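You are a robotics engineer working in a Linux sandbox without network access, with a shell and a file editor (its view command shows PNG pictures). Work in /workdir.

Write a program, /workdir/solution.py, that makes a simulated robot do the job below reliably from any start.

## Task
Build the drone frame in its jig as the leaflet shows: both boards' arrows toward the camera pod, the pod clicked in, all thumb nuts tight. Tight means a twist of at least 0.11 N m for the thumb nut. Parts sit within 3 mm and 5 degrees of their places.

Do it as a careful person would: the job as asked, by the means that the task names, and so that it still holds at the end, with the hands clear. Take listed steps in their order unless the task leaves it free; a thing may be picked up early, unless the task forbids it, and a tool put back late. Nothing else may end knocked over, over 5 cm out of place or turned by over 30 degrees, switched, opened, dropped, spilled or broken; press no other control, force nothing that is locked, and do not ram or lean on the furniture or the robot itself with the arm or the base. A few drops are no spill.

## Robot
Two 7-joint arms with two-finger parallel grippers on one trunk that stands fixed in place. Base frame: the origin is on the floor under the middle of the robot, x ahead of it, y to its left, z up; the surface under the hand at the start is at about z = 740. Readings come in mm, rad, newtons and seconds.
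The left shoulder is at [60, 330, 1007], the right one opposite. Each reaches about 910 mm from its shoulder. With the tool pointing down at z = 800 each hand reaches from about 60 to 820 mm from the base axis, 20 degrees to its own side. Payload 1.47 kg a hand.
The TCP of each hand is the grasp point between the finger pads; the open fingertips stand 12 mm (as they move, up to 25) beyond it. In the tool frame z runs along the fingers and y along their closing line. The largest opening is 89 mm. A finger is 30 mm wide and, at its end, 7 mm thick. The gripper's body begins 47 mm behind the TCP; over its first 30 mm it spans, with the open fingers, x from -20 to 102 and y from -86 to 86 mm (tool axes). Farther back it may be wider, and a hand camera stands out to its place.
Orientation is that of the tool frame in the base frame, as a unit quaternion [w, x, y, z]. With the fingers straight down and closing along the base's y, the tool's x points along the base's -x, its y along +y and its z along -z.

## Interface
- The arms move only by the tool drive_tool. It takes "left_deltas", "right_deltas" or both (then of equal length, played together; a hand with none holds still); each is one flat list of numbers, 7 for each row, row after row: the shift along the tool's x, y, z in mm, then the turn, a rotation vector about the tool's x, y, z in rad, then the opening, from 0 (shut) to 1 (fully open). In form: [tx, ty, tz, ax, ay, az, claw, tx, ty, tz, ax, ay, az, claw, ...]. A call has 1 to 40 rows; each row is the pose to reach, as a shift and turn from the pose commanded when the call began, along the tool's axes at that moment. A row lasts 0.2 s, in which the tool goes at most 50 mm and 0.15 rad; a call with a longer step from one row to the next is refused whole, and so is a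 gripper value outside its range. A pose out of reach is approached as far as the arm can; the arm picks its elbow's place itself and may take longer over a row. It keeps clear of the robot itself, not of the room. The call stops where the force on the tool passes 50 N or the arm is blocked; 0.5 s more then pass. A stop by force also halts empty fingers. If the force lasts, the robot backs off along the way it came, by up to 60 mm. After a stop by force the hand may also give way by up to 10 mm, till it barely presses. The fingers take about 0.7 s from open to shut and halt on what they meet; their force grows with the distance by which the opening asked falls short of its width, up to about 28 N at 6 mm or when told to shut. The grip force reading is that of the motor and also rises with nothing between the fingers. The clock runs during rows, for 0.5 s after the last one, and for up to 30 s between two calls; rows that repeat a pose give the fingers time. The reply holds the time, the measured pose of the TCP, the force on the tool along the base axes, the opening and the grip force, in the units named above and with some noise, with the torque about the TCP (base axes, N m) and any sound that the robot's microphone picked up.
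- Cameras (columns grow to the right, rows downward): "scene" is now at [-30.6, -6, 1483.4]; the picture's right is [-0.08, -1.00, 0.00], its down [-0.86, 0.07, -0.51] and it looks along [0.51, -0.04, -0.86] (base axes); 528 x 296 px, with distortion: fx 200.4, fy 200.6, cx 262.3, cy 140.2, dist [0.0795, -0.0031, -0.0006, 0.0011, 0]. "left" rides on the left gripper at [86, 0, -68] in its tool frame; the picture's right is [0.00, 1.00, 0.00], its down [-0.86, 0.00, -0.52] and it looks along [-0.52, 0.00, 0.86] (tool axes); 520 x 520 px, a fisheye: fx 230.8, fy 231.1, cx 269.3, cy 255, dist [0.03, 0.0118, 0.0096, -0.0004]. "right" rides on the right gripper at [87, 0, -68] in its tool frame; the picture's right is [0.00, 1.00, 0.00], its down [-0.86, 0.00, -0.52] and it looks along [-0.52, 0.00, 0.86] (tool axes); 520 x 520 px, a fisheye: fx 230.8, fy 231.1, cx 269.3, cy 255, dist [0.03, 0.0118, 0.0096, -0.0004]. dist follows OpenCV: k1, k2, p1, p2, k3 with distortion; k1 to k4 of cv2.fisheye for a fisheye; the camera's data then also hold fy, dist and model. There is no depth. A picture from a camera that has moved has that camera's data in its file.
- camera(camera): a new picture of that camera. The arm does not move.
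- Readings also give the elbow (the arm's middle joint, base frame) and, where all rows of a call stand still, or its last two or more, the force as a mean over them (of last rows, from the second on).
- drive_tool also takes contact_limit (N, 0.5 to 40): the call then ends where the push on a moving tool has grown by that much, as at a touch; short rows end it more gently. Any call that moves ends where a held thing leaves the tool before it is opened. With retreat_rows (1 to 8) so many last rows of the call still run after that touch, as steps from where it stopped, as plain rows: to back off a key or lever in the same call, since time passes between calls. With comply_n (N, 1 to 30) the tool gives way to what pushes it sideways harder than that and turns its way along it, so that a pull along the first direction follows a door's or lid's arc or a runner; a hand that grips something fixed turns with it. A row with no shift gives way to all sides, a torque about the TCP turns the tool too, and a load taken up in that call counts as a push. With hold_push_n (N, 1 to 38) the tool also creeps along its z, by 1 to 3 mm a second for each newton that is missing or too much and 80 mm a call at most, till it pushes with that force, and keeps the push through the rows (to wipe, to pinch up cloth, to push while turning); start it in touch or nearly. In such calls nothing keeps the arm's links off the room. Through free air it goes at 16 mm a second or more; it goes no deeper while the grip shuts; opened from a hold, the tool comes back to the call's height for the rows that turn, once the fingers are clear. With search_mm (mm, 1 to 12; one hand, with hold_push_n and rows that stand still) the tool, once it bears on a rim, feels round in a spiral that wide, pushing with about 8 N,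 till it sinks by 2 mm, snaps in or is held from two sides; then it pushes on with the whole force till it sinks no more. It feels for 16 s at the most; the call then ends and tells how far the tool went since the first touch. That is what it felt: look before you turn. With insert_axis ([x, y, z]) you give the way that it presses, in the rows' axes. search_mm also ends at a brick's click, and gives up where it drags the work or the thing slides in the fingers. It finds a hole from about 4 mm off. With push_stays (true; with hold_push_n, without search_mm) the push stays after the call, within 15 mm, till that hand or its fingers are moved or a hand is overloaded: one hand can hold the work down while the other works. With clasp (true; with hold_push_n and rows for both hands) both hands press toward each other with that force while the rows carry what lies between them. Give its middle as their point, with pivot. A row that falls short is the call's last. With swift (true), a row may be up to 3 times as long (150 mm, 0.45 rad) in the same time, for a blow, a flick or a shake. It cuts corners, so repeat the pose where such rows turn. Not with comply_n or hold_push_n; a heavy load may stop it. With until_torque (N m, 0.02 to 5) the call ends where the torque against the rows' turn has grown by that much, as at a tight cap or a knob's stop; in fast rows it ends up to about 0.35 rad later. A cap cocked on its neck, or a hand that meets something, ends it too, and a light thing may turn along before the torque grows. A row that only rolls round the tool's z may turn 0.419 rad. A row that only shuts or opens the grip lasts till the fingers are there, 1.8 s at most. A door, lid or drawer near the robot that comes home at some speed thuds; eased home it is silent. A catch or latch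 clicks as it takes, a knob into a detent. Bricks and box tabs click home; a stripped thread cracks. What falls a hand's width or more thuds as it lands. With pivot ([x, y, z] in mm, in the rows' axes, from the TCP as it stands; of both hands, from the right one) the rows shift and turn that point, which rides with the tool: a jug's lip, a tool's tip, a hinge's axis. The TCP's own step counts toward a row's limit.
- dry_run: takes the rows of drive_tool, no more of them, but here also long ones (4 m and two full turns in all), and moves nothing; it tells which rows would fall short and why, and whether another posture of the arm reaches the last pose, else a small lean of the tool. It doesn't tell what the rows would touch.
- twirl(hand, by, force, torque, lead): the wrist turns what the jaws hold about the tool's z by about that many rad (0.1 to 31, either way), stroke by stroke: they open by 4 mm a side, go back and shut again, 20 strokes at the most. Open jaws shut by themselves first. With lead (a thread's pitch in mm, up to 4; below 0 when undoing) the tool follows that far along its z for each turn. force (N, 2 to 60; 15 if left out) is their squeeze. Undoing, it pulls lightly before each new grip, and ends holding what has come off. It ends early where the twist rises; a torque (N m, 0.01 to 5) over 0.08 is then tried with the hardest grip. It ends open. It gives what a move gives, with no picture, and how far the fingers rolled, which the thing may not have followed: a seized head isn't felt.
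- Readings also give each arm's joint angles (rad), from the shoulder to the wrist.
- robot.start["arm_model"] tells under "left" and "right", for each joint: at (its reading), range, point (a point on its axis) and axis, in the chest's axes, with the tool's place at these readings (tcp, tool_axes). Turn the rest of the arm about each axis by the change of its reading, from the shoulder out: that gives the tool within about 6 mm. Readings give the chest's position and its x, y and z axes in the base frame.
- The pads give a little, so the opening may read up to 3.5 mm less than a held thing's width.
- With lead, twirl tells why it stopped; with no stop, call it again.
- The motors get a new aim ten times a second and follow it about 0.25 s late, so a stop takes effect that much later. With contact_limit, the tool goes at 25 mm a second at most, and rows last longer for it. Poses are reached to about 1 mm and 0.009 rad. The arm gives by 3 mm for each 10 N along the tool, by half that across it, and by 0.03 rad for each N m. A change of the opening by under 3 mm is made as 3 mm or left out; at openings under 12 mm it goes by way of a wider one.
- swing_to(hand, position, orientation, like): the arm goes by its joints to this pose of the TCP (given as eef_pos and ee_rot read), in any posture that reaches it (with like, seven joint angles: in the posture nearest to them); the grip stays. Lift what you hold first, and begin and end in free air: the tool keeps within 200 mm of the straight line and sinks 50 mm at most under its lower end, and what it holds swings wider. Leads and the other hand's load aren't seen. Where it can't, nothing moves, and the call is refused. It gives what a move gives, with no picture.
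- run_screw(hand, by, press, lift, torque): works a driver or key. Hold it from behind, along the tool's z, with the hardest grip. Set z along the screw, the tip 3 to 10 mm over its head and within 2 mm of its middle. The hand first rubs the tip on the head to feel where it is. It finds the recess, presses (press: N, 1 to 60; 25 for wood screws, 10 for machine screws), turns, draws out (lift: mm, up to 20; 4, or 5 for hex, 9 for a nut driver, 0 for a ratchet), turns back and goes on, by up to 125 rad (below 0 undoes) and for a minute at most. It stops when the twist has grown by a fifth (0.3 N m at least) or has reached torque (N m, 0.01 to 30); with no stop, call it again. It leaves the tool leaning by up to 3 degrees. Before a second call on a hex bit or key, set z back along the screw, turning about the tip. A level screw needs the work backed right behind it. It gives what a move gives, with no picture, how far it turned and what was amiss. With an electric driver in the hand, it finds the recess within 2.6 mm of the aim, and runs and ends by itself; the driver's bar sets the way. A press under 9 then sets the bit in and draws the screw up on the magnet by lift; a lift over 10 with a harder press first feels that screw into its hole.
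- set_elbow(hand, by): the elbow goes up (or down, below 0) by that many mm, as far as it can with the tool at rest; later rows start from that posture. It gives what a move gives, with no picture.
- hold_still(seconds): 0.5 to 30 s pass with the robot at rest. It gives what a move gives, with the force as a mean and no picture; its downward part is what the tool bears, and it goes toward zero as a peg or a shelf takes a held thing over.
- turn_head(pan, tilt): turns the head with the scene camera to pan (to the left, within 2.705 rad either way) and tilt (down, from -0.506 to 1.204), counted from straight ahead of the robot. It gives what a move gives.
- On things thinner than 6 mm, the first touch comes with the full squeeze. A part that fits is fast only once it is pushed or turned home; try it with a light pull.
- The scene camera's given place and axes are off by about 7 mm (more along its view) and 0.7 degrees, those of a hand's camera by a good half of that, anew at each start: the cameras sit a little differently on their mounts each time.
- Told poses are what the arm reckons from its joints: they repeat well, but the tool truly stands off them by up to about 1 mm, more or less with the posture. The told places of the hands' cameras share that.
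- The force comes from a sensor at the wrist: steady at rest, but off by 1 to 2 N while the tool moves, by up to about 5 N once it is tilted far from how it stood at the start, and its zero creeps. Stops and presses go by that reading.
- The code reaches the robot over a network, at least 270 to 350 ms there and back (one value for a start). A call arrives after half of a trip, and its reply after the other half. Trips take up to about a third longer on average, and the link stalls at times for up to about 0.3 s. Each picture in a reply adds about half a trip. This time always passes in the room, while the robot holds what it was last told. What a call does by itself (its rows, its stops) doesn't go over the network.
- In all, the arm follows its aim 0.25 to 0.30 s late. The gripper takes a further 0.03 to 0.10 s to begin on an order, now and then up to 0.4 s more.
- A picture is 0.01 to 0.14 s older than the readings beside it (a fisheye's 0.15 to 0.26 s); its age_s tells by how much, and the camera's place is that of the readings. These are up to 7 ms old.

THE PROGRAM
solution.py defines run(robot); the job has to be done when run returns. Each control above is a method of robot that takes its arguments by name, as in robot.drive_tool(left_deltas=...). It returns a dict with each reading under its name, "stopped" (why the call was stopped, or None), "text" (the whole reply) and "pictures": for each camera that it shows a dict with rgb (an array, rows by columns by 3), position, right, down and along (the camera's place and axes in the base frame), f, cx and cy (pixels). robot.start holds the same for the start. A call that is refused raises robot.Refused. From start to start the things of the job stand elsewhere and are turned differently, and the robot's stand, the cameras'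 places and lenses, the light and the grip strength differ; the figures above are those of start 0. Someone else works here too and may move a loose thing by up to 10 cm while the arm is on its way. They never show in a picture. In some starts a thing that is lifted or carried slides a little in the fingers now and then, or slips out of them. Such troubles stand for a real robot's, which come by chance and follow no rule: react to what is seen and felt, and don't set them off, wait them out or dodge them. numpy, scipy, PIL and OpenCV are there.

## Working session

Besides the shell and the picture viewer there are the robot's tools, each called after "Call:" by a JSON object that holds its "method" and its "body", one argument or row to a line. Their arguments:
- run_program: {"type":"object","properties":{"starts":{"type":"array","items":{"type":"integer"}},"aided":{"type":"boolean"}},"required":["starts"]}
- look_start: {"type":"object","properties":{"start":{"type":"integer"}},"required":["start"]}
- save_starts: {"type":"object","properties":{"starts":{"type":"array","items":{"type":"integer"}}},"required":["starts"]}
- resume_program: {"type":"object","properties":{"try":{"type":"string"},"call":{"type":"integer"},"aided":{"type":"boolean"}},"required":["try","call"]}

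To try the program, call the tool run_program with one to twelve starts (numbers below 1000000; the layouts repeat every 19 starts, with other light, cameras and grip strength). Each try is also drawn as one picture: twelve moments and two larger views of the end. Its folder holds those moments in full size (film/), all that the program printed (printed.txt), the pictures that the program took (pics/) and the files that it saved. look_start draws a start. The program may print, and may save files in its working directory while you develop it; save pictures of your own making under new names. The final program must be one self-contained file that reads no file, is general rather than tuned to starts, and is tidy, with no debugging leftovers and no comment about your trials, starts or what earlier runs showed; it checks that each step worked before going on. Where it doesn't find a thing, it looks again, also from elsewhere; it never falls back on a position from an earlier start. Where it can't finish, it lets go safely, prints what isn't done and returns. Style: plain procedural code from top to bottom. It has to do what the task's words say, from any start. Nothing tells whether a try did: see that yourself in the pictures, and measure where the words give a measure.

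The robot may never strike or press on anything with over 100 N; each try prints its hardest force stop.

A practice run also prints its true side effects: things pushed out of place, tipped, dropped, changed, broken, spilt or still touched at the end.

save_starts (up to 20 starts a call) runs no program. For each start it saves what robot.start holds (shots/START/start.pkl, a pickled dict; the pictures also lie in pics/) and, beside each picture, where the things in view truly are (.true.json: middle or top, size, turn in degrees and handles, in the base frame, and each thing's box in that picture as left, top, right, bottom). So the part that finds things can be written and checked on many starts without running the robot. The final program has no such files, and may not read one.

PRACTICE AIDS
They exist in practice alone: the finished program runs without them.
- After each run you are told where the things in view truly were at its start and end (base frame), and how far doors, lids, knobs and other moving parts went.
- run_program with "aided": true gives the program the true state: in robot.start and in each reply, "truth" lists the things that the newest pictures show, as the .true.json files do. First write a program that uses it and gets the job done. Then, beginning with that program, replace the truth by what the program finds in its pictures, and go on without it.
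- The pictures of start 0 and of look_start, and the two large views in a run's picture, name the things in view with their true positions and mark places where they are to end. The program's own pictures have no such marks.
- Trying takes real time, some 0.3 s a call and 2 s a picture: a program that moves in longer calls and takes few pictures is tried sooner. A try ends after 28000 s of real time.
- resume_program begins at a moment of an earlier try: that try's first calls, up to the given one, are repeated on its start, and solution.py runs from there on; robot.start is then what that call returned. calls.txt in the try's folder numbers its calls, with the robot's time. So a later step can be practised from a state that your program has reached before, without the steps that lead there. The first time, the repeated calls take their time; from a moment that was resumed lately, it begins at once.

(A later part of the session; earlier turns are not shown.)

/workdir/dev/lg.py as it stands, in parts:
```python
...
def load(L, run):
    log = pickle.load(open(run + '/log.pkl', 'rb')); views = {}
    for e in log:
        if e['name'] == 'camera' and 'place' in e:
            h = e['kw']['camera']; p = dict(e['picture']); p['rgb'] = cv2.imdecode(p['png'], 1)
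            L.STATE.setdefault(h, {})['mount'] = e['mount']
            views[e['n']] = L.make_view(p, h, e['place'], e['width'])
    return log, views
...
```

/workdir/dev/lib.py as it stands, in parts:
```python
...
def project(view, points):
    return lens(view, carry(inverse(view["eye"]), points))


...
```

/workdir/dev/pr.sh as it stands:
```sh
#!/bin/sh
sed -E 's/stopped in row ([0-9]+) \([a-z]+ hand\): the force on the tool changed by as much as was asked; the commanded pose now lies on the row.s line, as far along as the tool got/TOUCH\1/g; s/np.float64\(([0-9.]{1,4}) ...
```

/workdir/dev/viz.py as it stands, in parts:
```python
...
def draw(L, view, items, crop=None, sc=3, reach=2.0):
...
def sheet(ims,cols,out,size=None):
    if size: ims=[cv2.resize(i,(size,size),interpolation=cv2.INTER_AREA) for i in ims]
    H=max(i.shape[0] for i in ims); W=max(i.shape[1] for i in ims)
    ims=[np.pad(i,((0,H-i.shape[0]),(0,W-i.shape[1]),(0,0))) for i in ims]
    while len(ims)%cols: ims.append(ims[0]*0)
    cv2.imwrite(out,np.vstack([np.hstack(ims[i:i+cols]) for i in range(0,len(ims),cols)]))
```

```bash
cd /workdir; sh dev/pr.sh runs/013_start0 330
```

```text
[6 173s] speed controller (318.4 -210.3 753.6 | 90.0 t0.1) (0.95, 409)
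[8 177s] down pos [-0.17 -0.08  0.29] F [-0.2, -0.3, 0.4] M [0.06, -0.04, 0.0] w 53.9 g 0.1 |  | []
[9 178s] shut pos [-0.07 -0.08  0.39] F [-0.3, -0.2, 0.3] M [0.05, -0.03, 0.0] w 41.2 g 28.2 |  | []
[10 180s] up pos [-0.57 -0.18 92.89] F [0.1, -0.1, 0.1] M [0.03, 0.02, 0.0] w 41.2 g 0.0 |  | []
[12 181s] in hand [ 1.78 -0.24 -0.26  0.02  8.65  8.11] (0.53, 196)
[16 189s] over [ 0.39  0.02 -0.04  1.65 14.99 12.21] (0.59, 197)
[16 189s] over pos [ 0.53  0.33 26.81] F [-0.2, -0.3, 0.0] M [0.05, -0.02, 0.0] w 41.2 g 28.1 |  | []
[17 191s] in pos [-0.47  0.53  6.21] F [-0.2, 0.0, 0.1] M [0.03, -0.03, 0.01] w 41.2 g 27.6 |  | []
[18 193s] open pos [-0.27 -0.27  6.51] F [-0.1, 0.0, 0.4] M [0.02, -0.02, 0.01] w 49.6 g 0.1 |  | []
[21 196s] seated [-1.51 -0.14  0.01  0.21 -0.08 -5.42] (0.70, 205)
[27 203s] flight controller (318.5 -292.1 754.0 | 89.9 t0.1) (0.94, 358)
[29 207s] down pos [-0.18  0.01  0.71] F [0.0, 0.0, 0.0] M [0.01, 0.0, 0.01] w 51.5 g 0.0 |  | []
[30 209s] shut pos [-0.28 -0.09  0.81] F [0.0, 0.1, 0.3] M [0.0, 0.0, 0.01] w 38.1 g 27.1 |  | []
[31 210s] up pos [-0.28  0.81 92.61] F [0.1, -0.1, 0.0] M [0.04, 0.02, 0.0] w 38.1 g 27.0 |  | []
[33 212s] in hand [ 0.73 -0.01  0.09  1.64  1.44 33.83] (0.82, 156)
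[37 218s] over [0.06 0.01 0.09 1.04 1.21 3.57] (0.83, 156)
[37 218s] over pos [-0.45  0.13 18.24] F [-0.3, 0.0, -0.1] M [0.01, -0.04, 0.01] w 38.1 g 27.3 |  | []
[38 220s] in pos [0.35 0.23 4.34] F [0.0, -0.1, 0.0] M [0.03, 0.01, 0.01] w 37.5 g 27.7 |  | []
[39 222s] open pos [0.25 0.23 4.54] F [-0.1, -0.1, 0.2] M [0.03, -0.01, 0.01] w 47.7 g 0.1 |  | []
[42 224s] seated [-0.29  1.15  0.07  0.03  0.33  7.31] (0.73, 179)
[48 231s] camera pod (387.2 -219.9 745.8 | -68.1 t0.0) (0.64, 274)
[50 235s] down pos [0.02 0.15 0.64] F [-0.5, 0.0, 0.3] M [0.01, -0.06, 0.02] w 49.6 g 0.1 |  | []
[51 236s] shut pos [0.02 0.15 0.64] F [-0.2, -0.1, 0.1] M [0.02, -0.01, 0.02] w 33.2 g 27.9 |  | []
[52 238s] up pos [-0.18 -0.25 85.34] F [0.1, 0.1, -0.1] M [0.0, 0.02, 0.01] w 33.2 g 27.6 |  | []
[54 240s] in hand [-0.2  -0.62  0.22  0.29  2.94 -0.81] (0.63, 92)
[59 250s] over [-0.45 -1.08  0.15  1.42  0.69 -4.19] (0.57, 105)
[59 250s] over pos [-0.42 -0.27 15.04] F [-0.2, -0.1, 0.2] M [0.02, -0.03, 0.02] w 32.9 g 27.8 |  | []
[60 253s] in pos [0.58 0.93 3.54] F [-1.0, -1.7, 7.0] M [0.17, 0.08, 0.05] w 32.9 g 28.3 |  | []
[61 256s] push 15 pos [1.48 1.73 3.04] F [-2.3, -3.0, 14.7] M [0.34, 0.11, 0.0] w 32.9 g 28.1 |  | []
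[62 259s] push 30 pos [1.88 2.23 0.64] F [-8.1, -7.7, 28.8] M [-0.03, 0.21, -0.01] w 32.9 g 28.5 |  | []
[63 262s] open pos [1.78 1.93 0.74] F [-0.2, -0.1, 0.0] M [0.03, -0.03, 0.01] w 45.6 g 0.1 |  | []
[66 264s] seated [ 2.06  0.14  0.13  0.11  0.35 -3.53] (0.59, 137)
[73 278s] spacer (508.5 -142.8 740.3 | 0.0 t0.0) (0.95, 110)
[75 282s] down pos [-1.16 -1.42 -3.38] F [-0.6, -0.7, 1.9] M [0.01, 0.02, 0.0] w 26.0 g 0.2 | TOUCH3 | []
[76 284s] shut pos [-1.26 -1.42 -3.08] F [0.0, -0.1, 1.3] M [0.03, 0.03, 0.01] w 11.2 g 27.5 |  | []
[77 285s] up pos [ 0.14 -0.42 85.62] F [0.2, 0.4, 0.4] M [-0.03, 0.03, 0.0] w 11.2 g 27.8 |  | []
[79 287s] in hand [ 0.05 -1.5   0.01  0.    0.    0.  ] (0.96, 32)
[83 292s] over [-0.08 -0.09  0.03 -0.49  2.08  0.11] (1.0, 31)
[83 292s] over pos [ 0.19 -0.37 45.  ] F [-0.1, 0.1, 0.2] M [0.0, -0.01, 0.01] w 11.2 g 28.3 |  | []
[84 296s] in pos [-0.21 -0.27  3.5 ] F [0.1, -0.3, 0.2] M [0.06, 0.01, 0.01] w 11.2 g 27.7 |  | []
[85 297s] open pos [-0.21 -0.17  3.7 ] F [0.0, -0.3, 0.4] M [0.06, 0.01, 0.01] w 20.1 g 0.1 |  | []
[88 300s] seated [ 0.32 -0.68  0.02 -0.01  0.04  1.86] (0.53, 54)
[94 308s] spacer (554.6 -316.3 740.2 | 0.0 t0.0) (0.90, 103)
[96 312s] down pos [-1.18 -0.74 -0.55] F [0.0, 0.0, 0.1] M [0.02, 0.01, 0.01] w 25.7 g 0.0 |  | []
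[97 314s] shut pos [-1.08 -0.74 -0.35] F [0.0, 0.0, 0.2] M [0.02, 0.0, 0.01] w 10.8 g 28.0 |  | []
[98 315s] up pos [-1.38 -0.54 85.25] F [0.0, -0.3, 0.1] M [0.07, 0.02, 0.0] w 10.8 g 28.0 |  | []
[100 317s] in hand [ 0.27 -0.68  0.07  0.    0.    0.  ] (1.0, 31)
[104 323s] over [-0.05 -0.04  0.03 -0.19  2.42 -0.1 ] (1.0, 32)
[104 323s] over pos [ 0.25 -0.56 45.02] F [0.2, 0.0, 0.3] M [0.02, 0.04, 0.01] w 10.8 g 27.6 |  | []
[105 326s] in pos [ 0.15 -0.56  3.82] F [0.0, -0.1, 0.3] M [0.04, -0.02, 0.01] w 10.8 g 28.0 |  | []
[106 328s] open pos [ 0.15 -0.56  3.92] F [-0.2, 0.1, 0.3] M [0.0, -0.03, 0.01] w 19.5 g 0.0 |  | []
[109 331s] seated [ 0.51 -0.3   0.02  0.07  0.03  1.25] (0.64, 53)
[115 338s] spacer (587.0 -166.8 740.2 | 0.0 t0.0) (0.91, 104)
[117 342s] down pos [-0.38 -0.05 -0.33] F [0.0, -0.3, 0.6] M [0.05, 0.01, 0.01] w 26.0 g 0.0 |  | []
[118 343s] shut pos [-0.38 -0.15 -0.33] F [0.0, -0.5, 0.5] M [0.09, 0.0, 0.02] w 10.5 g 28.2 |  | []
[119 345s] up pos [-0.78 -0.95 85.47] F [-0.3, 0.0, 0.3] M [0.02, -0.02, 0.02] w 10.5 g 27.9 |  | []
[121 346s] in hand [ 0.23 -0.11  0.07  0.    0.    0.  ] (1.0, 30)
[125 352s] over [ 0.03  0.01  0.02 -0.04  1.12 -0.17] (1.0, 30)
[125 352s] over pos [-0.07 -0.37 45.02] F [0.0, -0.1, 0.3] M [0.03, 0.0, 0.01] w 10.5 g 28.3 |  | []
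[126 355s] in pos [ 0.43 -0.47  4.02] F [0.3, -0.2, 0.4] M [0.05, 0.05, 0.02] w 10.5 g 27.9 |  | []
[127 357s] open pos [ 0.43 -0.37  4.12] F [0.2, -0.2, 0.5] M [0.03, 0.03, 0.02] w 19.5 g 0.1 |  | []
[130 360s] seated [-0.09 -0.39  0.01 -0.13 -0.05  2.08] (0.62, 53)
[136 367s] spacer (607.7 -214.0 740.1 | 0.0 t0.0) (0.97, 103)
[138 370s] down pos [-0.35 -0.51 -0.9 ] F [0.1, -0.1, 0.3] M [0.03, 0.03, 0.01] w 26.0 g 0.0 |  | []
[139 372s] shut pos [-0.35 -0.41 -0.8 ] F [0.1, 0.1, 0.4] M [0.01, 0.03, 0.01] w 10.5 g 27.7 |  | []
[140 374s] up pos [-0.25 -0.51 86.1 ] F [0.3, -0.2, 0.0] M [0.04, 0.05, 0.01] w 10.5 g 28.0 |  | []
[142 375s] in hand [ 0.23 -0.25  0.07  0.    0.    0.  ] (1.0, 30)
[146 381s] over [-0.08  0.02  0.03 -0.2   2.32 -0.06] (1.0, 29)
[146 381s] over pos [ 0.49 -0.42 44.67] F [0.0, -0.2, 0.3] M [0.04, 0.0, 0.01] w 10.5 g 28.2 |  | []
[147 385s] in pos [ 0.49 -0.62  3.87] F [0.0, -0.1, 0.2] M [0.02, 0.01, 0.02] w 10.5 g 28.1 |  | []
[148 386s] open pos [ 0.49 -0.62  4.07] F [0.1, -0.3, 0.0] M [0.06, 0.03, 0.01] w 19.5 g 0.1 |  | []
[151 389s] seated [ 0.16 -0.76  0.01 -0.06 -0.03  2.09] (0.62, 53)
[158 399s] top plate (317.6 351.1 753.9 | 90.2 t0.6) (0.88, 562)
[160 403s] down pos [0.46 0.44 0.07] F [0.0, -0.1, -0.2] M [0.01, -0.01, 0.0] w 66.3 g 0.2 |  | []
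[161 405s] shut pos [0.46 0.34 0.17] F [0.2, -0.1, 0.0] M [0.0, 0.02, 0.0] w 56.1 g 27.7 |  | []
[162 407s] up pos [ 0.36  0.04 95.07] F [-0.1, 0.3, -0.5] M [-0.05, -0.03, -0.01] w 56.1 g 27.6 |  | []
[164 408s] in hand [ 0.42 -0.3   0.06  1.8  10.73 -3.52] (0.82, 178)
[168 415s] over [ 0.05  0.19 -0.02 -3.06  1.04 -4.08] (0.77, 181)
[168 415s] over pos [ 0.87  0.17 15.42] F [-0.1, 0.1, -0.5] M [-0.02, -0.02, 0.0] w 56.1 g 27.6 |  | []
[169 418s] in pos [0.97 0.17 0.82] F [0.4, -0.4, 2.2] M [-0.11, -0.03, 0.01] w 56.1 g 27.7 |  | []
[170 419s] open pos [ 0.37  0.37 -0.98] F [-0.1, -0.1, -0.2] M [0.0, -0.02, -0.01] w 63.9 g 0.1 |  | []
[173 422s] seated [ 0.34 -0.29 -0.02 -0.9   0.32  0.38] (0.66, 281)
[180 433s] thumb nut (420.3 -277.4 745.5 | -90.0 t0.0) (0.94, 108)
[182 437s] down pos [-0.59 -0.53 -0.15] F [-0.1, -0.1, 0.3] M [0.03, -0.01, 0.02] w 27.6 g 0.0 |  | []
[183 438s] shut pos [-0.69 -0.63 -0.15] F [0.1, -0.1, 0.3] M [0.04, 0.02, 0.02] w 15.5 g 27.7 |  | []
[184 440s] up pos [-0.59 -0.73 92.75] F [0.0, -0.3, 0.0] M [0.05, 0.0, 0.01] w 15.5 g 28.3 |  | []
[186 442s] in hand [ 0.19 -0.52  0.02  0.    0.    0.  ] (0.84, 33)
[190 449s] over [ 0.16 -0.07  0.04  0.03 -0.22  0.27] (1.0, 33)
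[190 449s] over pos [-0.2  -0.37 13.68] F [-0.1, -0.1, 0.2] M [0.04, -0.01, 0.02] w 15.5 g 27.6 |  | []
[191 452s] in pos [ 0.6  -0.37  3.58] F [-2.1, -1.8, 6.5] M [0.0, 0.08, 0.03] w 15.5 g 27.5 |  | []
[192 470s] twirl pos [1.1  0.33 2.48] F [0.2, -0.1, 0.0] M [0.04, 0.04, 0.03] w 23.9 g 0.2 | fingers rolled: 6.283 / strokes: 3 | []
[192 470s] yaw 90.0
, tilt: [-0.084, 1.033]
fingers rolled: 6.283
strokes: 3
[195 473s] nut [ 0.43 -0.09  3.25] (1.0, 54)
[197 502s] twirl pos [ 0.7  -0.17  1.38] F [0.2, -0.2, 0.1] M [0.05, 0.03, 0.02] w 22.9 g 0.2 | fingers rolled: 6.283 / strokes: 3 | []
[197 502s] yaw 90.32
[200 505s] nut [ 0.2  -0.08  3.  ] (1.0, 54)
[202 545s] twirl pos [1.3  1.13 1.88] F [0.3, -0.1, 0.2] M [0.03, 0.05, 0.02] w 22.9 g 0.0 | fingers rolled: 6.283 / strokes: 5 | []
[202 545s] yaw -111.45
[205 548s] nut [-0.08  0.15  0.01] (0.88, 54)
[207 569s] twirl pos [0.7  0.93 1.38] F [0.1, -0.1, 0.1] M [0.03, 0.02, 0.02] w 22.9 g 0.2 | fingers rolled: 6.283 / strokes: 3 | []
[207 569s] yaw 68.97
[210 571s] nut [ 0.21 -0.    3.36] (1.0, 54)
[212 600s] twirl pos [-0.1   0.53  1.28] F [0.3, -0.1, 0.1] M [0.03, 0.05, 0.02] w 22.9 g 0.0 | fingers rolled: 6.283 / strokes: 3 | []
[212 600s] yaw 68.49
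[215 602s] nut [-0.53  0.25  1.87] (0.96, 54)
[217 632s] twirl pos [ 0.2  -0.37  1.08] F [0.4, -0.4, 0.2] M [0.07, 0.07, 0.02] w 22.9 g 0.1 | fingers rolled: 6.283 / strokes: 3 | []
[217 632s] yaw 68.65
[220 634s] nut [-0.28  0.02 -0.03] (0.98, 54)
[222 648s] twirl pos [-0.1  -0.27  1.28] F [0.4, -0.2, 0.0] M [0.05, 0.06, 0.02] w 22.9 g 0.0 | fingers rolled: 0.017 / strokes: 2 / stopped: the twist at the wrist rose to the torque asked for | []
[222 648s] yaw 53.59
[225 650s] nut [-0.15  0.03  0.08] (0.96, 54)
[233 661s] thumb nut (406.2 -342.7 745.0 | -90.0 t0.0) (1.0, 107)
[235 665s] down pos [ 18.23 104.82  65.77] F [0.3, 0.2, 0.1] M [-0.01, 0.05, 0.03] w 28.5 g 0.1 |  | []
[236 667s] shut pos [ 18.23 104.92  65.77] F [0.4, 0.1, 0.0] M [0.01, 0.06, 0.02] w 0.0 g 20.9 |  | []
[237 669s] up pos [ 19.53 105.72 158.77] F [0.2, -0.1, 0.2] M [0.02, 0.03, 0.01] w 0.0 g 21.0 |  | []
real 1577 s
Traceback (most recent call last):
  File "solution.py", line 685, in run
    _run(_Logged(robot))
    ~~~~^^^^^^^^^^^^^^^^
  File "solution.py", line 629, in run
    held = pick1(h, 'thumb nut', frame(p, -90 * DEG), tool_at((0, 0, 2 + tip_depth(16)), 0), 28, -90, spread=(3, 3, 1, 0, 0, 0))
  File "solution.py", line 573, in pick1
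    if width_of(h) < 3: raise SystemError('lost')
                        ^^^^^^^^^^^^^^^^^^^^^^^^^
SystemError: lost
```

```bash
cd /workdir/dev; python3 - <<'E'
import lib as L, lg, viz, numpy as np
from lib import *
log,V=lg.load(L,'../runs/013_start0')
for e in log:
    if e.get('n') in list(range(55,78))+list(range(191,238)) and e['name']!='camera':
        r=e['reply']; print(e['n'],e['name'],r['t'],r['right_eef_pos'],r['right_joint angles'],r['right_elbow'],r['right_contact_force'],[l[-18:] for l in r['text'].split('\n') if 'allow' in l], len(e['kw'].get('right_deltas',[]))//7)
ims=[viz.draw(L,V[n],[],sc=1) for n in (48,54,59,66,88,173,190,225)]
viz.sheet([cv2.resize(i[100:420,100:420],None,fx=1.25,fy=1.25) for i in ims],4,'../tmp/a.png')
E
```

```text
55 drive_tool 245.3 [420.1, 8.8, 865.2] [1.236, 0.239, -0.501, 2.087, 0.154, 0.855, 1.396] [121.0, -231.0, 1281.1] [-0.1, -0.1, 0.2] ['f: [2.269, -4.538]'] 20
56 drive_tool 247.4 [430.0, 77.5, 865.1] [1.318, 0.431, -0.545, 1.848, 0.272, 0.937, 2.218] [127.0, -179.2, 1253.9] [-0.3, 0.0, 0.0] ['f: [1.222, -5.585]'] 6
57 drive_tool 249.1 [429.8, 77.1, 802.8] [1.302, 0.541, -0.517, 1.89, 0.367, 0.803, 2.157] [135.9, -153.9, 1234.9] [0.1, -0.6, 0.0] ['f: [1.222, -6.109]'] 4
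58 hold_still 250.5 [429.5, 77.4, 803.0] [1.302, 0.539, -0.517, 1.89, 0.365, 0.803, 2.157] [134.9, -154.1, 1235.0] [-0.2, -0.1, 0.2] [] 0
60 drive_tool 253.0 [430.5, 78.6, 791.5] [1.288, 0.562, -0.501, 1.894, 0.386, 0.775, 2.142] [139.0, -150.0, 1230.9] [-1.0, -1.7, 7.0] ['f: [1.222, -6.109]'] 5
61 drive_tool 256.1 [431.4, 79.4, 791.0] [1.283, 0.56, -0.497, 1.895, 0.394, 0.763, 2.136] [139.0, -150.0, 1230.9] [-2.3, -3.0, 14.7] ['f: [1.222, -6.109]'] 11
62 drive_tool 259.2 [431.8, 79.9, 788.6] [1.281, 0.571, -0.494, 1.888, 0.394, 0.768, 2.14] [140.0, -148.0, 1228.9] [-8.1, -7.7, 28.8] ['f: [1.222, -6.109]'] 11
63 drive_tool 261.6 [431.7, 79.6, 788.7] [1.281, 0.567, -0.494, 1.892, 0.391, 0.764, 2.142] [140.1, -149.0, 1229.0] [-0.2, -0.1, 0.0] ['f: [1.222, -6.109]'] 1
64 drive_tool 263.2 [427.4, 75.9, 848.7] [1.335, 0.454, -0.555, 1.871, 0.283, 0.901, 2.217] [126.0, -171.8, 1250.9] [-0.1, -0.1, 0.0] ['f: [1.222, -5.585]'] 4
65 hold_still 264.5 [427.7, 76.1, 848.6] [1.335, 0.456, -0.555, 1.869, 0.283, 0.902, 2.217] [126.0, -172.0, 1249.9] [-0.1, -0.2, 0.2] [] 0
67 drive_tool 270.1 [473.7, -53.1, 850.8] [0.824, 0.25, -0.239, 2.091, 0.063, 0.813, -0.654] [152.0, -249.1, 1278.1] [0.0, 0.0, 0.2] ['f: [4.363, -2.443]'] 20
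68 drive_tool 273.9 [506.4, -144.5, 851.9] [0.454, 0.201, -0.058, 2.147, 0.0, 0.799, -2.742] [160.0, -284.9, 1284.2] [0.4, -0.1, 0.2] ['f: [6.283, -0.349]'] 14
69 hold_still 275.2 [505.9, -144.2, 851.7] [0.456, 0.199, -0.058, 2.15, -0.005, 0.796, -2.735] [160.0, -284.9, 1284.2] [-0.1, -0.1, 0.2] [] 0
71 drive_tool 277.1 [505.6, -144.1, 815.3] [0.449, 0.271, -0.051, 2.175, -0.002, 0.7, -2.737] [176.8, -276.2, 1275.0] [0.0, -0.3, 0.2] ['f: [6.283, -0.349]'] 1
72 hold_still 278.5 [505.8, -144.1, 815.5] [0.449, 0.269, -0.051, 2.176, -0.002, 0.7, -2.737] [176.9, -277.0, 1275.2] [-0.1, -0.2, 0.1] [] 0
74 drive_tool 280.5 [507.0, -144.3, 778.2] [0.487, 0.354, -0.089, 2.189, 0.03, 0.6, -2.766] [194.8, -264.0, 1263.9] [0.0, -0.1, 0.2] ['f: [6.283, -1.047]'] 3
75 drive_tool 282.0 [507.3, -144.2, 775.7] [0.483, 0.361, -0.086, 2.185, 0.026, 0.597, -2.765] [197.0, -263.0, 1263.1] [-0.6, -0.7, 1.9] ['f: [6.283, -1.047]'] 4
76 drive_tool 283.6 [507.2, -144.2, 776.0] [0.483, 0.36, -0.086, 2.187, 0.028, 0.597, -2.765] [197.0, -263.0, 1263.1] [0.0, -0.1, 1.3] ['f: [6.283, -1.047]'] 1
77 drive_tool 285.4 [508.6, -143.2, 864.7] [0.464, 0.185, -0.073, 2.124, 0.019, 0.836, -2.756] [156.0, -286.1, 1284.9] [0.2, 0.4, 0.4] ['f: [5.934, -0.349]'] 5
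191 drive_tool 451.5 [464.1, -34.4, 823.5] [0.621, 0.3, 0.01, 2.103, -0.003, 0.738, -0.934] [171.0, -250.1, 1271.1] [-2.1, -1.8, 6.5] ['f: [4.712, -2.269]'] 5
192 twirl 470.5 [464.6, -33.7, 822.4] [1.065, 0.339, -0.45, 2.094, 0.215, 0.754, 2.049] [148.9, -217.1, 1267.7] [0.2, -0.1, 0.0] [] 0
193 drive_tool 471.8 [464.3, -34.1, 842.5] [1.073, 0.297, -0.463, 2.084, 0.185, 0.801, 2.068] [143.0, -225.9, 1273.0] [0.0, -0.2, 0.0] ['f: [1.047, -5.411]'] 2
194 hold_still 473.1 [464.2, -34.2, 842.0] [1.073, 0.298, -0.463, 2.082, 0.185, 0.801, 2.068] [143.0, -225.9, 1273.0] [0.1, -0.3, 0.3] [] 0
196 drive_tool 475.1 [464.8, -34.1, 822.0] [1.059, 0.339, -0.445, 2.094, 0.213, 0.754, 2.049] [149.0, -217.0, 1267.8] [0.2, 0.2, 0.6] ['f: [1.571, -5.411]'] 2
197 twirl 502.3 [464.2, -34.2, 821.3] [1.051, 0.339, -0.438, 2.094, 0.222, 0.754, 2.037] [150.1, -217.9, 1268.0] [0.2, -0.2, 0.1] [] 0
198 drive_tool 503.5 [464.2, -34.0, 841.9] [1.059, 0.297, -0.45, 2.082, 0.192, 0.803, 2.058] [144.0, -227.0, 1272.9] [0.3, -0.1, 0.0] ['f: [1.571, -5.411]'] 2
199 hold_still 504.9 [464.2, -34.0, 841.5] [1.059, 0.298, -0.45, 2.082, 0.192, 0.803, 2.058] [144.0, -227.0, 1272.9] [0.0, -0.2, 0.0] [] 0
201 drive_tool 506.7 [464.3, -34.3, 821.5] [1.047, 0.337, -0.435, 2.094, 0.218, 0.754, 2.039] [150.1, -218.1, 1267.8] [0.5, 0.2, 0.5] ['f: [1.571, -5.411]'] 2
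202 twirl 545.4 [464.8, -32.9, 821.8] [1.162, 0.361, -0.555, 2.091, 0.291, 0.761, -0.777] [143.3, -208.0, 1264.9] [0.3, -0.1, 0.2] [] 0
203 drive_tool 546.6 [464.7, -32.9, 841.8] [1.173, 0.318, -0.569, 2.08, 0.253, 0.806, -0.749] [138.1, -218.2, 1271.9] [0.1, 0.0, 0.0] ['f: [4.363, -2.443]'] 2
204 hold_still 548.0 [464.7, -33.0, 841.5] [1.171, 0.319, -0.569, 2.079, 0.253, 0.806, -0.749] [138.0, -218.1, 1271.0] [0.2, 0.0, -0.1] [] 0
206 drive_tool 549.9 [465.3, -33.1, 821.6] [1.152, 0.36, -0.546, 2.089, 0.286, 0.761, -0.773] [144.1, -208.7, 1265.9] [0.0, -0.1, 0.0] ['f: [4.363, -2.443]'] 2
207 twirl 568.6 [464.2, -33.1, 821.3] [1.325, 0.405, -0.73, 2.089, 0.403, 0.782, 2.283] [130.9, -192.0, 1260.8] [0.1, -0.1, 0.1] [] 0
208 drive_tool 569.9 [463.7, -33.5, 841.7] [1.347, 0.358, -0.757, 2.084, 0.354, 0.82, 2.314] [126.0, -203.1, 1268.0] [0.2, -0.2, -0.2] ['f: [1.222, -5.585]'] 2
209 hold_still 571.2 [463.8, -33.7, 841.4] [1.347, 0.36, -0.756, 2.082, 0.354, 0.82, 2.314] [126.0, -203.1, 1268.0] [0.1, -0.1, -0.1] [] 0
211 drive_tool 573.3 [463.9, -34.0, 821.3] [1.321, 0.401, -0.726, 2.093, 0.398, 0.78, 2.285] [131.1, -193.2, 1261.1] [0.4, 0.1, 0.0] ['of: [1.222, -5.76]'] 2
212 twirl 599.8 [463.4, -33.5, 821.2] [1.127, 0.351, -0.518, 2.094, 0.271, 0.759, 2.384] [145.0, -211.0, 1265.9] [0.3, -0.1, 0.1] [] 0
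213 drive_tool 601.1 [463.7, -33.5, 841.1] [1.14, 0.311, -0.534, 2.084, 0.237, 0.805, 2.407] [140.1, -221.1, 1272.0] [0.1, 0.1, 0.1] ['of: [1.222, -5.76]'] 2
214 hold_still 602.5 [463.6, -33.6, 840.7] [1.138, 0.311, -0.534, 2.082, 0.237, 0.805, 2.407] [140.1, -221.1, 1272.0] [0.3, -0.1, 0.1] [] 0
216 drive_tool 604.4 [463.9, -33.7, 820.9] [1.124, 0.351, -0.515, 2.094, 0.269, 0.759, 2.384] [144.9, -212.0, 1266.1] [0.1, -0.4, 2.8] ['of: [1.222, -5.76]'] 2
217 twirl 631.5 [463.7, -34.4, 821.0] [1.108, 0.353, -0.503, 2.089, 0.269, 0.77, 2.377] [147.0, -211.9, 1266.1] [0.4, -0.4, 0.2] [] 0
218 drive_tool 632.8 [463.9, -34.5, 840.5] [1.119, 0.312, -0.518, 2.077, 0.237, 0.813, 2.4] [142.1, -221.0, 1271.9] [0.4, -0.3, -0.1] ['of: [1.222, -5.76]'] 2
219 hold_still 634.2 [463.8, -34.5, 840.1] [1.119, 0.312, -0.517, 2.077, 0.237, 0.813, 2.4] [142.1, -221.0, 1271.9] [0.0, -0.2, -0.1] [] 0
221 drive_tool 636.0 [464.1, -34.3, 821.0] [1.105, 0.353, -0.499, 2.087, 0.267, 0.77, 2.377] [147.0, -212.0, 1266.0] [0.2, -0.3, 0.3] ['of: [1.222, -5.76]'] 2
222 twirl 647.9 [463.4, -34.3, 821.2] [1.141, 0.354, -0.536, 2.094, 0.284, 0.763, 2.63] [143.9, -210.1, 1266.0] [0.4, -0.2, 0.0] [] 0
223 drive_tool 649.2 [463.8, -34.8, 841.7] [1.154, 0.311, -0.553, 2.084, 0.248, 0.808, 2.655] [138.9, -219.8, 1271.9] [0.4, -0.2, 0.0] ['f: [0.873, -5.934]'] 2
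224 hold_still 650.5 [463.5, -34.8, 841.3] [1.154, 0.312, -0.553, 2.084, 0.248, 0.81, 2.655] [138.9, -219.8, 1271.9] [0.4, -0.2, -0.1] [] 0
226 drive_tool 652.4 [462.9, -34.7, 871.1] [1.168, 0.255, -0.569, 2.059, 0.199, 0.88, 2.69] [131.9, -233.8, 1279.1] [0.3, -0.2, 0.1] ['f: [0.349, -5.934]'] 2
227 drive_tool 653.5 [463.2, -34.8, 871.0] [1.175, 0.255, -0.572, 2.059, 0.185, 0.876, 2.705] [130.9, -233.2, 1279.1] [0.4, 0.0, 0.0] ['f: [0.349, -5.934]'] 1
228 drive_tool 656.9 [425.6, -232.8, 868.0] [1.501, 2.058, -2.101, 2.374, 1.571, 2.274, 3.063] [124.0, -62.9, 892.8] [0.1, 0.2, 0.0] [' of: [0.0, -6.109]'] 18
229 hold_still 658.3 [425.6, -233.0, 867.9] [1.499, 2.053, -2.1, 2.372, 1.569, 2.274, 3.061] [125.0, -62.0, 894.9] [0.3, -0.1, 0.1] [] 0
231 drive_tool 659.9 [425.3, -234.0, 857.8] [1.515, 2.065, -2.068, 2.389, 1.599, 2.265, 3.06] [121.0, -63.1, 889.7] [0.3, -0.1, 0.0] [' of: [0.0, -6.109]'] 1
232 hold_still 661.3 [425.3, -234.0, 857.9] [1.515, 2.065, -2.068, 2.389, 1.599, 2.265, 3.06] [121.0, -63.1, 889.7] [0.2, -0.1, 0.2] [] 0
234 drive_tool 663.4 [425.0, -236.0, 848.8] [1.545, 2.054, -2.025, 2.403, 1.607, 2.231, 3.063] [114.0, -61.1, 891.1] [-0.1, -0.2, 0.2] [' of: [0.0, -6.109]'] 3
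235 drive_tool 665.3 [424.4, -237.9, 837.7] [1.571, 2.058, -1.983, 2.419, 1.628, 2.206, 3.063] [108.0, -61.0, 887.9] [0.3, 0.2, 0.1] [' of: [0.0, -6.109]'] 4
236 drive_tool 666.9 [424.4, -237.8, 837.7] [1.571, 2.058, -1.983, 2.419, 1.628, 2.206, 3.063] [108.0, -60.9, 888.8] [0.4, 0.1, 0.0] [' of: [0.0, -6.109]'] 1
237 drive_tool 668.8 [425.7, -237.0, 930.7] [1.569, 1.665, -2.103, 2.285, 1.278, 2.039, 3.037] [105.0, -36.0, 1006.2] [0.2, -0.1, 0.2] [' of: [0.0, -6.283]'] 5
```

View /workdir/tmp/a.png

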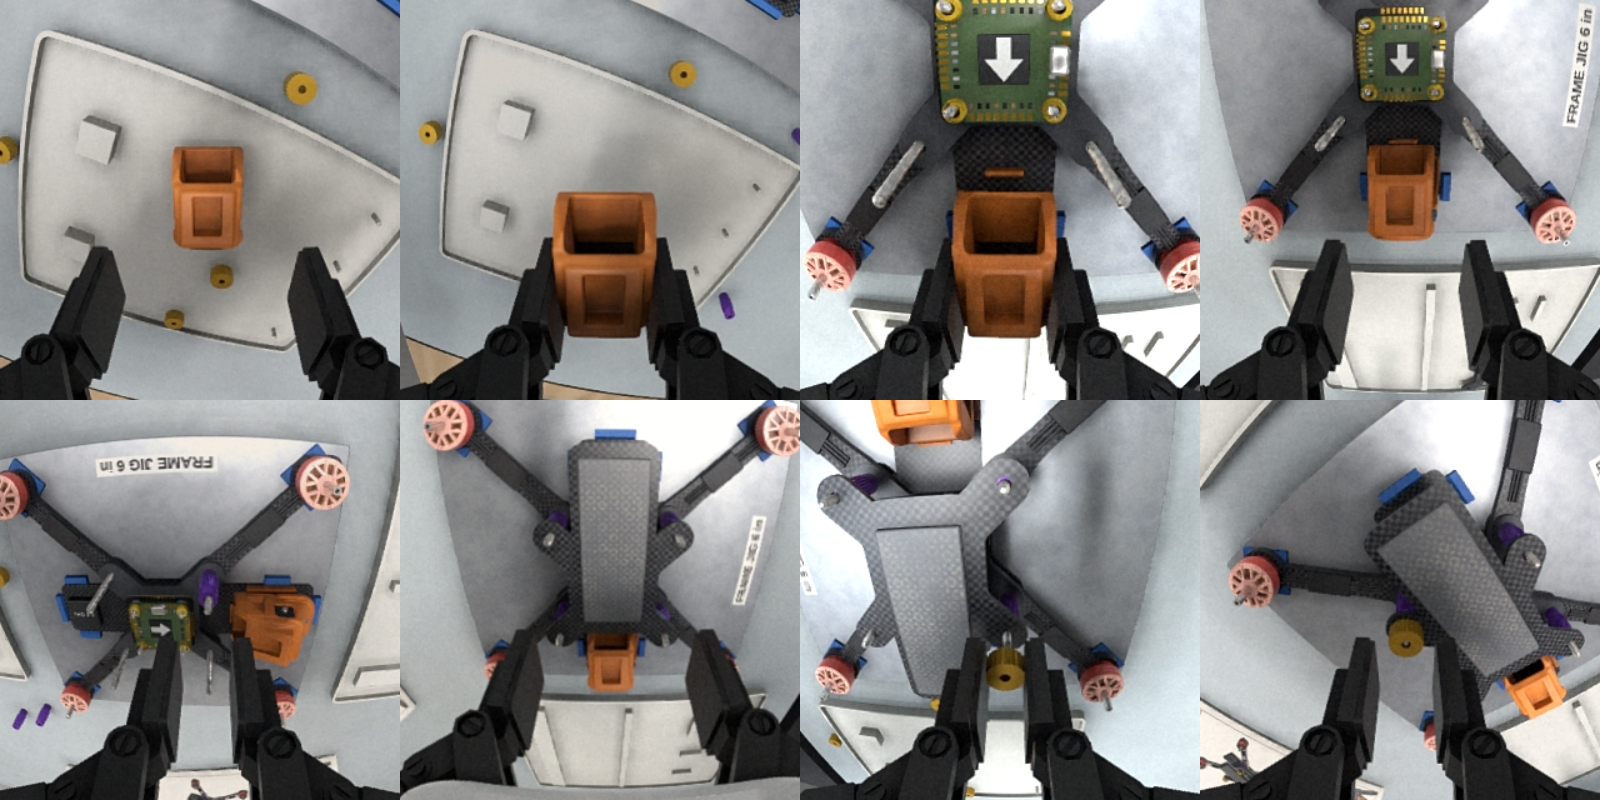

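```bash
cd /workdir; cat tools_truth.py; python3 tools_truth.py | cut -c1-900; python3 - <<'E'
import pickle, numpy as np
s=pickle.load(open('shots/3/start.pkl','rb'))
print(s.keys()); 
import pprint; pprint.pprint(s['arm_model']['left'],width=200)
E
```

```text
import json,sys
for s in range(19):
    seen={}
    for c in ('scene','left','right'):
        for t in json.load(open(f'shots/{s}/pics/000_{c}.true.json'))['things']:
            seen[(t['name'],tuple(t['centre']))]=t
    print('--',s)
    by={}
    for (n,c),t in seen.items():
        by.setdefault(n,[]).append('(%d,%d,f%d,%d°%s)'%(c[0],c[1],t['foot_top_z'][0],t['yaw'],'' if t['tilt']==0 else ' tilt%d'%t['tilt']))
    print('; '.join(n[:7]+' '+''.join(v) for n,v in by.items()))
-- 0
motor a (459,372,f753,0°)(459,314,f753,0°)(586,238,f740,-73°)(459,198,f753,0°); middle  (318,215,f753,-90°); top pla (318,332,f753,-90°); speed c (318,-210,f753,-90°); flight  (318,-292,f753,-90°); spacer (554,-316,f740,-164°)(508,-143,f740,-92°)(587,-167,f740,-20°)(607,-214,f740,-113°); thumb n (255,-242,f740,-139°)(405,-145,f740,-20°)(420,-277,f745,47°)(406,-342,f745,-34°)
-- 1
motor a (564,275,f753,-4°)(560,217,f753,-4°)(556,159,f753,-4°)(568,74,f750,21° tilt2); middle  (412,128,f753,-94°); top pla (420,245,f753,-94°); speed c (418,-310,f753,-90°); flight  (418,-392,f753,-90°); spacer (638,-248,f740,132°)(656,-451,f740,-8°)(574,-304,f745,97°)(638,-284,f740,96°); thumb n (497,-308,f745,75°)(344,-487,f740,-84°)(521,-546,f740,114°)(360,-356,f740,120°)
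-- 2
motor a (559,326,f753,-9°)(550,269,f753,-9°)(540,212,f753,-9°)(531,154,f753,-9°); middle  (394,194,f753,-99°); top pla (413,309,f753,-99°); speed c (367,-236,f753,-90°); flight  (366,-318,f753,-90°); spacer (668,-300,f740,117°)(581,-421,f740,168°)(604,-389,f740,-113°)(551,-229,f745,-146°); thumb n (383,-428,f740,177°)(292,-435,f740,-161°)(462,-347,f745,-80°)(432,-199,f745,-50°)
-- 3
motor a (506,319,f753,-1°)(505,261,f753,-1°)(503,203,f753,-1°)(647,145,f740,108°); middle  (361,166,f753,-91°); top pla (364,283,f753,-91°); speed c (368,-260,f753,-90°); flight  (368,-342,f753,-90°); spacer (664,-197,f740,-86°)(659,-282,f740,151°)(607,-324,f740,-164°)(639,-248,f740,74°); thumb n (476,-233,f745,-32°)(420,-273,f745,-166°)(294,-341,f740,88°)(444,-339,f745,123°)
-- 4
motor a (645,370,f740,-2° tilt10)(678,246,f740,87°)(574,308,f753,6°)(559,198,f753,0°); middle  (418,215,f753,-90°); top pla (418,332,f753,-90°); speed c (418,-210,f753,-90°); flight  (418,-292,f753,-90°); spacer (574,-207,f745,163°)(653,-206,f740,-90°)(740,-163,f740,1°)(660,-291,f740,-143°); thumb n (403,-150,f740,-66°)(461,-174,f745,106°)(462,-383,f740,2°)(349,-140,f740,17°)
-- 5
motor a (659,322,f753,0°)(659,264,f753,0°)(659,206,f753,0°)(772,112,f739,27° tilt9); middle  (518,165,f753,-90°); top pla (518,282,f753,-90°); speed c (524,-248,f753,-88°); flight  (526,-330,f753,-88°); spacer (681,-230,f745,-74°)(684,-330,f745,-110°)(802,-355,f740,-83°); thumb n (590,-431,f740,-61°)(570,-216,f745,-136°)(522,-432,f740,154°)(705,-435,f740,-93°); camera  (605,-335,f745,82°)
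-- 6
motor a (556,417,f753,-1°)(690,368,f740,104°)(555,301,f753,-1°)(591,228,f753,20°); middle  (413,262,f753,-91°); top pla (414,379,f753,-91°); speed c (446,-291,f753,0°); flight  (528,-291,f753,0°); spacer (669,-121,f740,5°)(642,-215,f740,-122°)(416,-87,f745,68°)(734,-152,f740,61°); thumb n (464,-232,f745,-154°)(460,-107,f745,-22°)(342,-276,f740,140°)(531,-102,f745,-28°)
-- 7
motor a (636,291,f740,-119°)(543,409,f745,-102° tilt3)(509,308,f753,-4°)(505,250,f753,-4°); middle  (365,276,f753,-94°); top pla (373,393,f753,-94°); speed c (368,-160,f753,-90°); flight  (368,-242,f753,-90°); spacer (637,-101,f740,177°)(610,-318,f740,-101°)(604,-196,f740,91°)(687,-224,f740,86°); thumb n (427,-123,f745,35°)(437,-259,f745,-71°)(293,-147,f740,-125°)(436,-334,f740,-116°)
-- 8
motor a (548,418,f753,-2°)(546,360,f753,-2°)(696,330,f740,-108°)(542,245,f753,-2°); middle  (401,267,f753,-92°); top pla (405,383,f753,-92°); speed c (418,-160,f753,-90°); flight  (418,-242,f753,-90°); spacer (651,-244,f740,-158°)(659,-203,f740,-25°)(613,-224,f745,-5°)(656,-132,f740,32°); thumb n (493,-187,f745,-15°)(504,-149,f745,48°)(407,-95,f740,-92°)(556,-239,f745,65°)
-- 9
motor a (540,319,f753,0°)(541,261,f753,0°)(541,203,f753,0°)(686,100,f740,-88°); middle  (400,161,f753,-90°); top pla (399,278,f753,-90°); speed c (425,-247,f753,-90°); flight  (426,-329,f753,-90°); spacer (617,-263,f745,32°)(727,-173,f740,-19°)(730,-323,f740,-172°)(650,-421,f740,74°); thumb n (553,-436,f740,16°)(356,-279,f740,174°)(459,-425,f740,172°)(521,-236,f745,49°)
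-- 10
motor a (805,447,f740,79°)(685,431,f753,5°)(691,373,f753,5°)(774,313,f753,-159°); middle  (553,319,f753,-85°); top pla (543,435,f753,-85°); speed c (518,-110,f753,-90°); flight  (518,-192,f753,-90°); spacer (753,-200,f740,-147°)(771,-104,f740,-8°)(667,-215,f745,-68°)(756,-62,f740,73°); thumb n (520,-281,f740,82°)(607,-143,f745,93°)(450,-42,f740,-87°)(614,-91,f745,137°)
-- 11
motor a (724,381,f737,-94° tilt22)(730,147,f740,-104°)(610,256,f753,0°)(610,198,f753,0°); middle  (468,215,f753,-90°); top pla (468,332,f753,-90°); speed c (474,-229,f753,-88°); flight  (477,-310,f753,-88°); spacer (774,-120,f740,129°)(737,-227,f740,43°)(695,-142,f740,136°)(643,-255,f745,-85°); thumb n (560,-285,f745,23°)(400,-213,f740,130°)(548,-332,f745,128°)(613,-204,f745,85°)
-- 12
motor a (509,472,f753,0°)(509,414,f753,0°)(509,356,f753,0°)(637,234,f739,141° tilt7); middle  (368,315,f753,-90°); top pla (368,432,f753,-90°); speed c (368,-110,f753,-90°); flight  (368,-192,f753,-90°); spacer (607,-113,f740,-37°)(605,-175,f740,-91°)(690,-118,f740,92°)(678,-215,f740,-40°); thumb n (545,-275,f740,-95°)(293,-116,f740,53°)(481,-244,f745,93°)(448,-212,f745,50°)
-- 13
motor a (618,461,f753,0°)(618,403,f753,0°)(652,343,f753,-10°)(618,287,f753,0°); middle  (477,304,f753,-90°); top pla (476,421,f753,-90°); speed c (468,-110,f753,-90°); flight  (468,-192,f753,-90°); spacer (621,-156,f745,151°)(653,-273,f740,-180°)(731,-112,f740,136°)(785,-139,f740,-99°); thumb n (522,-85,f745,123°)(550,-120,f745,103°)(582,-50,f740,129°)(521,-44,f740,-55°)
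-- 14
motor a (553,311,f753,-3°)(549,253,f753,-3°)(706,220,f740,-125°)(543,137,f753,-3°); middle  (403,162,f753,-93°); top pla (409,279,f753,-93°); speed c (418,-260,f753,-90°); flight  (418,-342,f753,-90°); spacer (743,-189,f740,78°)(694,-211,f740,-36°)(651,-278,f740,-155°)(594,-362,f745,31°); thumb n (491,-225,f745,107°)(368,-188,f740,-33°)(452,-437,f740,43°)(349,-308,f740,133°)
-- 15
motor a (689,270,f753,170°)(610,214,f753,0°)(712,21,f738,6° tilt9)(709,147,f744,162° tilt5); middle  (468,115,f753,-90°); top pla (468,232,f753,-90°); speed c (445,-314,f753,-78°); flight  (462,-394,f753,-78°); spacer (688,-309,f740,158°)(701,-406,f740,24°)(702,-259,f740,115°)(770,-453,f740,66°); thumb n (398,-240,f740,-60°)(530,-378,f745,54°)(496,-265,f745,96°)(473,-486,f740,169°)
-- 16
motor a (607,359,f753,-9°)(598,302,f753,-9°)(590,245,f753,-9°)(641,174,f745,159° tilt10); middle  (444,225,f753,-99°); top pla (461,341,f753,-99°); speed c (418,-210,f753,-90°); flight  (418,-292,f753,-90°); spacer (572,-386,f740,42°)(694,-215,f740,2°)(595,-201,f745,124°)(605,-140,f740,-138°); thumb n (461,-145,f740,132°)(490,-313,f745,27°)(343,-307,f740,-26°)(506,-179,f745,-150°)
-- 17
motor a (548,364,f753,-3°)(656,308,f737,90° tilt26)(541,248,f753,-3°)(655,174,f740,164° tilt7); middle  (397,216,f753,-93°); top pla (404,333,f753,-93°); speed c (418,-210,f753,-90°); flight  (418,-292,f753,-90°); spacer (591,-293,f745,39°)(585,-143,f740,92°)(659,-270,f740,-7°)(757,-225,f740,-59°); thumb n (515,-386,f740,172°)(388,-383,f740,9°)(468,-386,f740,-171°)(512,-342,f745,64°)
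-- 18
motor a (650,368,f753,2°)(652,310,f753,2°)(654,252,f753,2°)(787,256,f740,-99°); middle  (514,206,f753,-88°); top pla (510,323,f753,-88°); speed c (504,-245,f753,-87°); flight  (507,-327,f753,-87°); spacer (760,-180,f740,65°)(753,-149,f740,-44°)(693,-142,f740,105°); thumb n (447,-243,f740,168°)(634,-361,f745,-88°)(611,-158,f740,-179°)(569,-149,f740,12°); camera  (575,-259,f745,109°)
dict_keys(['stopped', 'text', 't', 'left_eef_pos', 'left_ee_rot', 'left_contact_force', 'left_ft_torque', 'left_gripper_width', 'left_grip_force', 'left_joint angles', 'left_elbow', 'right_eef_pos', 'right_ee_rot', 'right_contact_force', 'right_ft_torque', 'right_gripper_width', 'right_grip_force', 'right_joint angles', 'right_elbow', 'chest position', 'chest axes', 'head pan, tilt', 'pictures', 'arm_model'])
{'at': [0.75485, -0.29444, -0.11153, 1.97763, -0.03194, 1.45718, -2.48849],
 'axis': [[0.0, 0.0, -1.0], [0.6852, 0.7284, 0.0], [0.2114, -0.1988, -0.957], [0.6034, 0.7968, -0.0323], [-0.7898, 0.6027, 0.1138], [0.6066, 0.795, -0.0005], [0.0007, 0.0002, 1.0]],
 'point': [[60.0, 330.0, 0.0], [60.0, 330.0, 0.0], [-1.9, 388.3, 280.4], [38.4, 358.3, 295.5], [317.5, 148.5, 333.5], [317.5, 148.5, 333.5], [377.8, 102.4, 236.5]],
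 'range': [[-3.05433, 3.05433], [-2.02458, 2.05949], [-3.05433, 3.05433], [-0.05236, 3.15905], [-3.05433, 3.05433], [-1.65806, 3.10669], [-3.05433, 3.05433]],
 'slides': [False, False, False, False, False, False, False],
 'tcp': [377.7, 102.4, 86.7],
 'tool_axes': [[-1.0, -0.0014, 0.0007], [-0.0014, 1.0, -0.0002], [-0.0007, -0.0002, -1.0]]}
```

```bash
cd /workdir/dev; python3 - <<'E'
import lib as L, lg, viz, numpy as np
from lib import *
ims=[]
log,V=lg.load(L,'../runs/011_start0')
def crop(v,c,r=55):
    p=project(v,np.array(c,float)).astype(int); im=np.clip(v['rgb'],0,255).astype(np.uint8)[:,:,::-1]
    im=np.pad(im,((r,r),(r,r),(0,0)))[p[1]:p[1]+2*r,p[0]:p[0]+2*r]
    return cv2.resize(im,(400,400),interpolation=cv2.INTER_CUBIC)
for n in (66,83,88,104,125,146,186,190): ims.append(crop(V[n],(430,78,770),60))
for n in (3,6,24,27): ims.append(crop(V[n],(386,-219,765),50))
for n in (16,37): ims.append(crop(V[n],(430,78,755),70))
ims.append(crop(V[48],(386,-219,765),60)); ims.append(crop(V[54],V[54]['tool'][:3,3],80))
viz.sheet(ims,4,'../tmp/a.png')
E
cd ..; grep -h -A12 -E '"name": "(leaflet|hardware tray|large kit tray|frame jig|camera pod)' shots/5/pics/*.true.json | tr -d ' \n' | cut -c1-1500; python3 - <<'E'
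import json,glob
names={}
for f in glob.glob('/workdir/shots/*/pics/*.true.json'):
    for t in json.load(open(f))['things']: names.setdefault(t['name'],[]).append((f.split('/')[3],t))
for n,v in names.items(): print(n,len(v),v[0])
E
```

```text
{"time_s":0.0,"things":[{"name":"motorarm","centre":[659.0,322.0,772.0],"size":[143.0,30.0,38.0],"yaw":0.0,"tilt":0,"foot_top_z":[753.0,791.0],"box":[393,263,416,318]},{"name":"motorarm","centre":[659.0,264.0,772.0],"size":[143.0,30.0,38.0],"yaw":0.0,"tilt":0,"foot_top_z":[753.0,791.0],"box":[362,262,391,320]},{"name":"motorarm","centre":[659.0,206.0,772.0],"size":[143.0,30.0,38.0],"yaw":0.0,"tilt":0,"foot_top_z":[753.0,791.0],"box":[336,262,361,329]},{"name":"motorarm","centre":[772.0,112.0,767.0],"size":[143.0,30.0,38.0],"yaw":27.0,"tilt":9,"foot_top_z":[739.0,795.0],"box":[280,313,312,358]},{"name":"middleplate","centre":[518.0,165.0,755.0],"size":[84.0,84.0,3.0],"yaw":-90.0,"tilt":0,"foot_top_z":[753.0,756.0],"box":[312,197,371,249]},{"name":"topplate","centre":[518.0,282.0,756.0],"size":[122.0,84.0,6.0],"yaw":-90.0,"tilt":0,"foot_top_z":[753.0,759.0],"box":[370,201,440,250]},{"name":"speedcontroller","centre":[524.0,-248.0,757.0],"size":[45.0,41.0,8.0],"yaw":-88.0,"tilt":0,"foot_top_z":[753.0,761.0],"box":[87,219,114,243]},{"name":"flightcontroller","centre":[526.0,-330.0,757.0],"size":[38.0,38.0,8.0],"yaw":-88.0,"tilt":0,"foot_top_z":[753.0,761.0],"box":[60,224,81,245]},{"name":"spacer","centre":[681.0,-230.0,759.0],"size":[11.0,11.0,28.0],"yaw":-74.0,"tilt":0,"foot_top_z":[745.0,773.0],"box":[127,294,138,307]},{"name":"spacer","centre":[684.0,-330.0,759.0],"size":[11.0,11.0,28.0],"yaw":-110.0,"tilt":0,"foot_top_z":[745.0,773.0],"box":[91,292,103,305]},{"name":"spacer",
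motor arm 228 ('3', {'name': 'motor arm', 'centre': [506.0, 319.0, 772.0], 'size': [143.0, 30.0, 38.0], 'yaw': -1.0, 'tilt': 0, 'foot_top_z': [753.0, 791.0], 'box': [153, 122, 163, 154]})
middle plate 57 ('3', {'name': 'middle plate', 'centre': [361.0, 166.0, 755.0], 'size': [84.0, 84.0, 3.0], 'yaw': -91.0, 'tilt': 0, 'foot_top_z': [753.0, 756.0], 'box': [185, 154, 209, 178]})
top plate 57 ('3', {'name': 'top plate', 'centre': [364.0, 283.0, 756.0], 'size': [122.0, 84.0, 6.0], 'yaw': -91.0, 'tilt': 0, 'foot_top_z': [753.0, 759.0], 'box': [145, 158, 183, 183]})
speed controller 57 ('3', {'name': 'speed controller', 'centre': [368.0, -260.0, 757.0], 'size': [45.0, 41.0, 8.0], 'yaw': -90.0, 'tilt': 0, 'foot_top_z': [753.0, 761.0], 'box': [304, 143, 318, 153]})
flight controller 57 ('3', {'name': 'flight controller', 'centre': [368.0, -342.0, 757.0], 'size': [38.0, 38.0, 8.0], 'yaw': -90.0, 'tilt': 0, 'foot_top_z': [753.0, 761.0], 'box': [325, 140, 338, 150]})
spacer 222 ('3', {'name': 'spacer', 'centre': [664.0, -197.0, 754.0], 'size': [11.0, 11.0, 28.0], 'yaw': -86.0, 'tilt': 0, 'foot_top_z': [740.0, 768.0]})
thumb nut 228 ('3', {'name': 'thumb nut', 'centre': [476.0, -233.0, 751.0], 'size': [16.0, 16.0, 10.0], 'yaw': -32.0, 'tilt': 0, 'foot_top_z': [745.0, 756.0]})
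camera pod 6 ('5', {'name': 'camera pod', 'centre': [605.0, -335.0, 766.0], 'size': [58.0, 35.0, 41.0], 'yaw': 82.0, 'tilt': 0, 'foot_top_z': [745.0, 787.0], 'box': [311, 134, 324, 143]})
```

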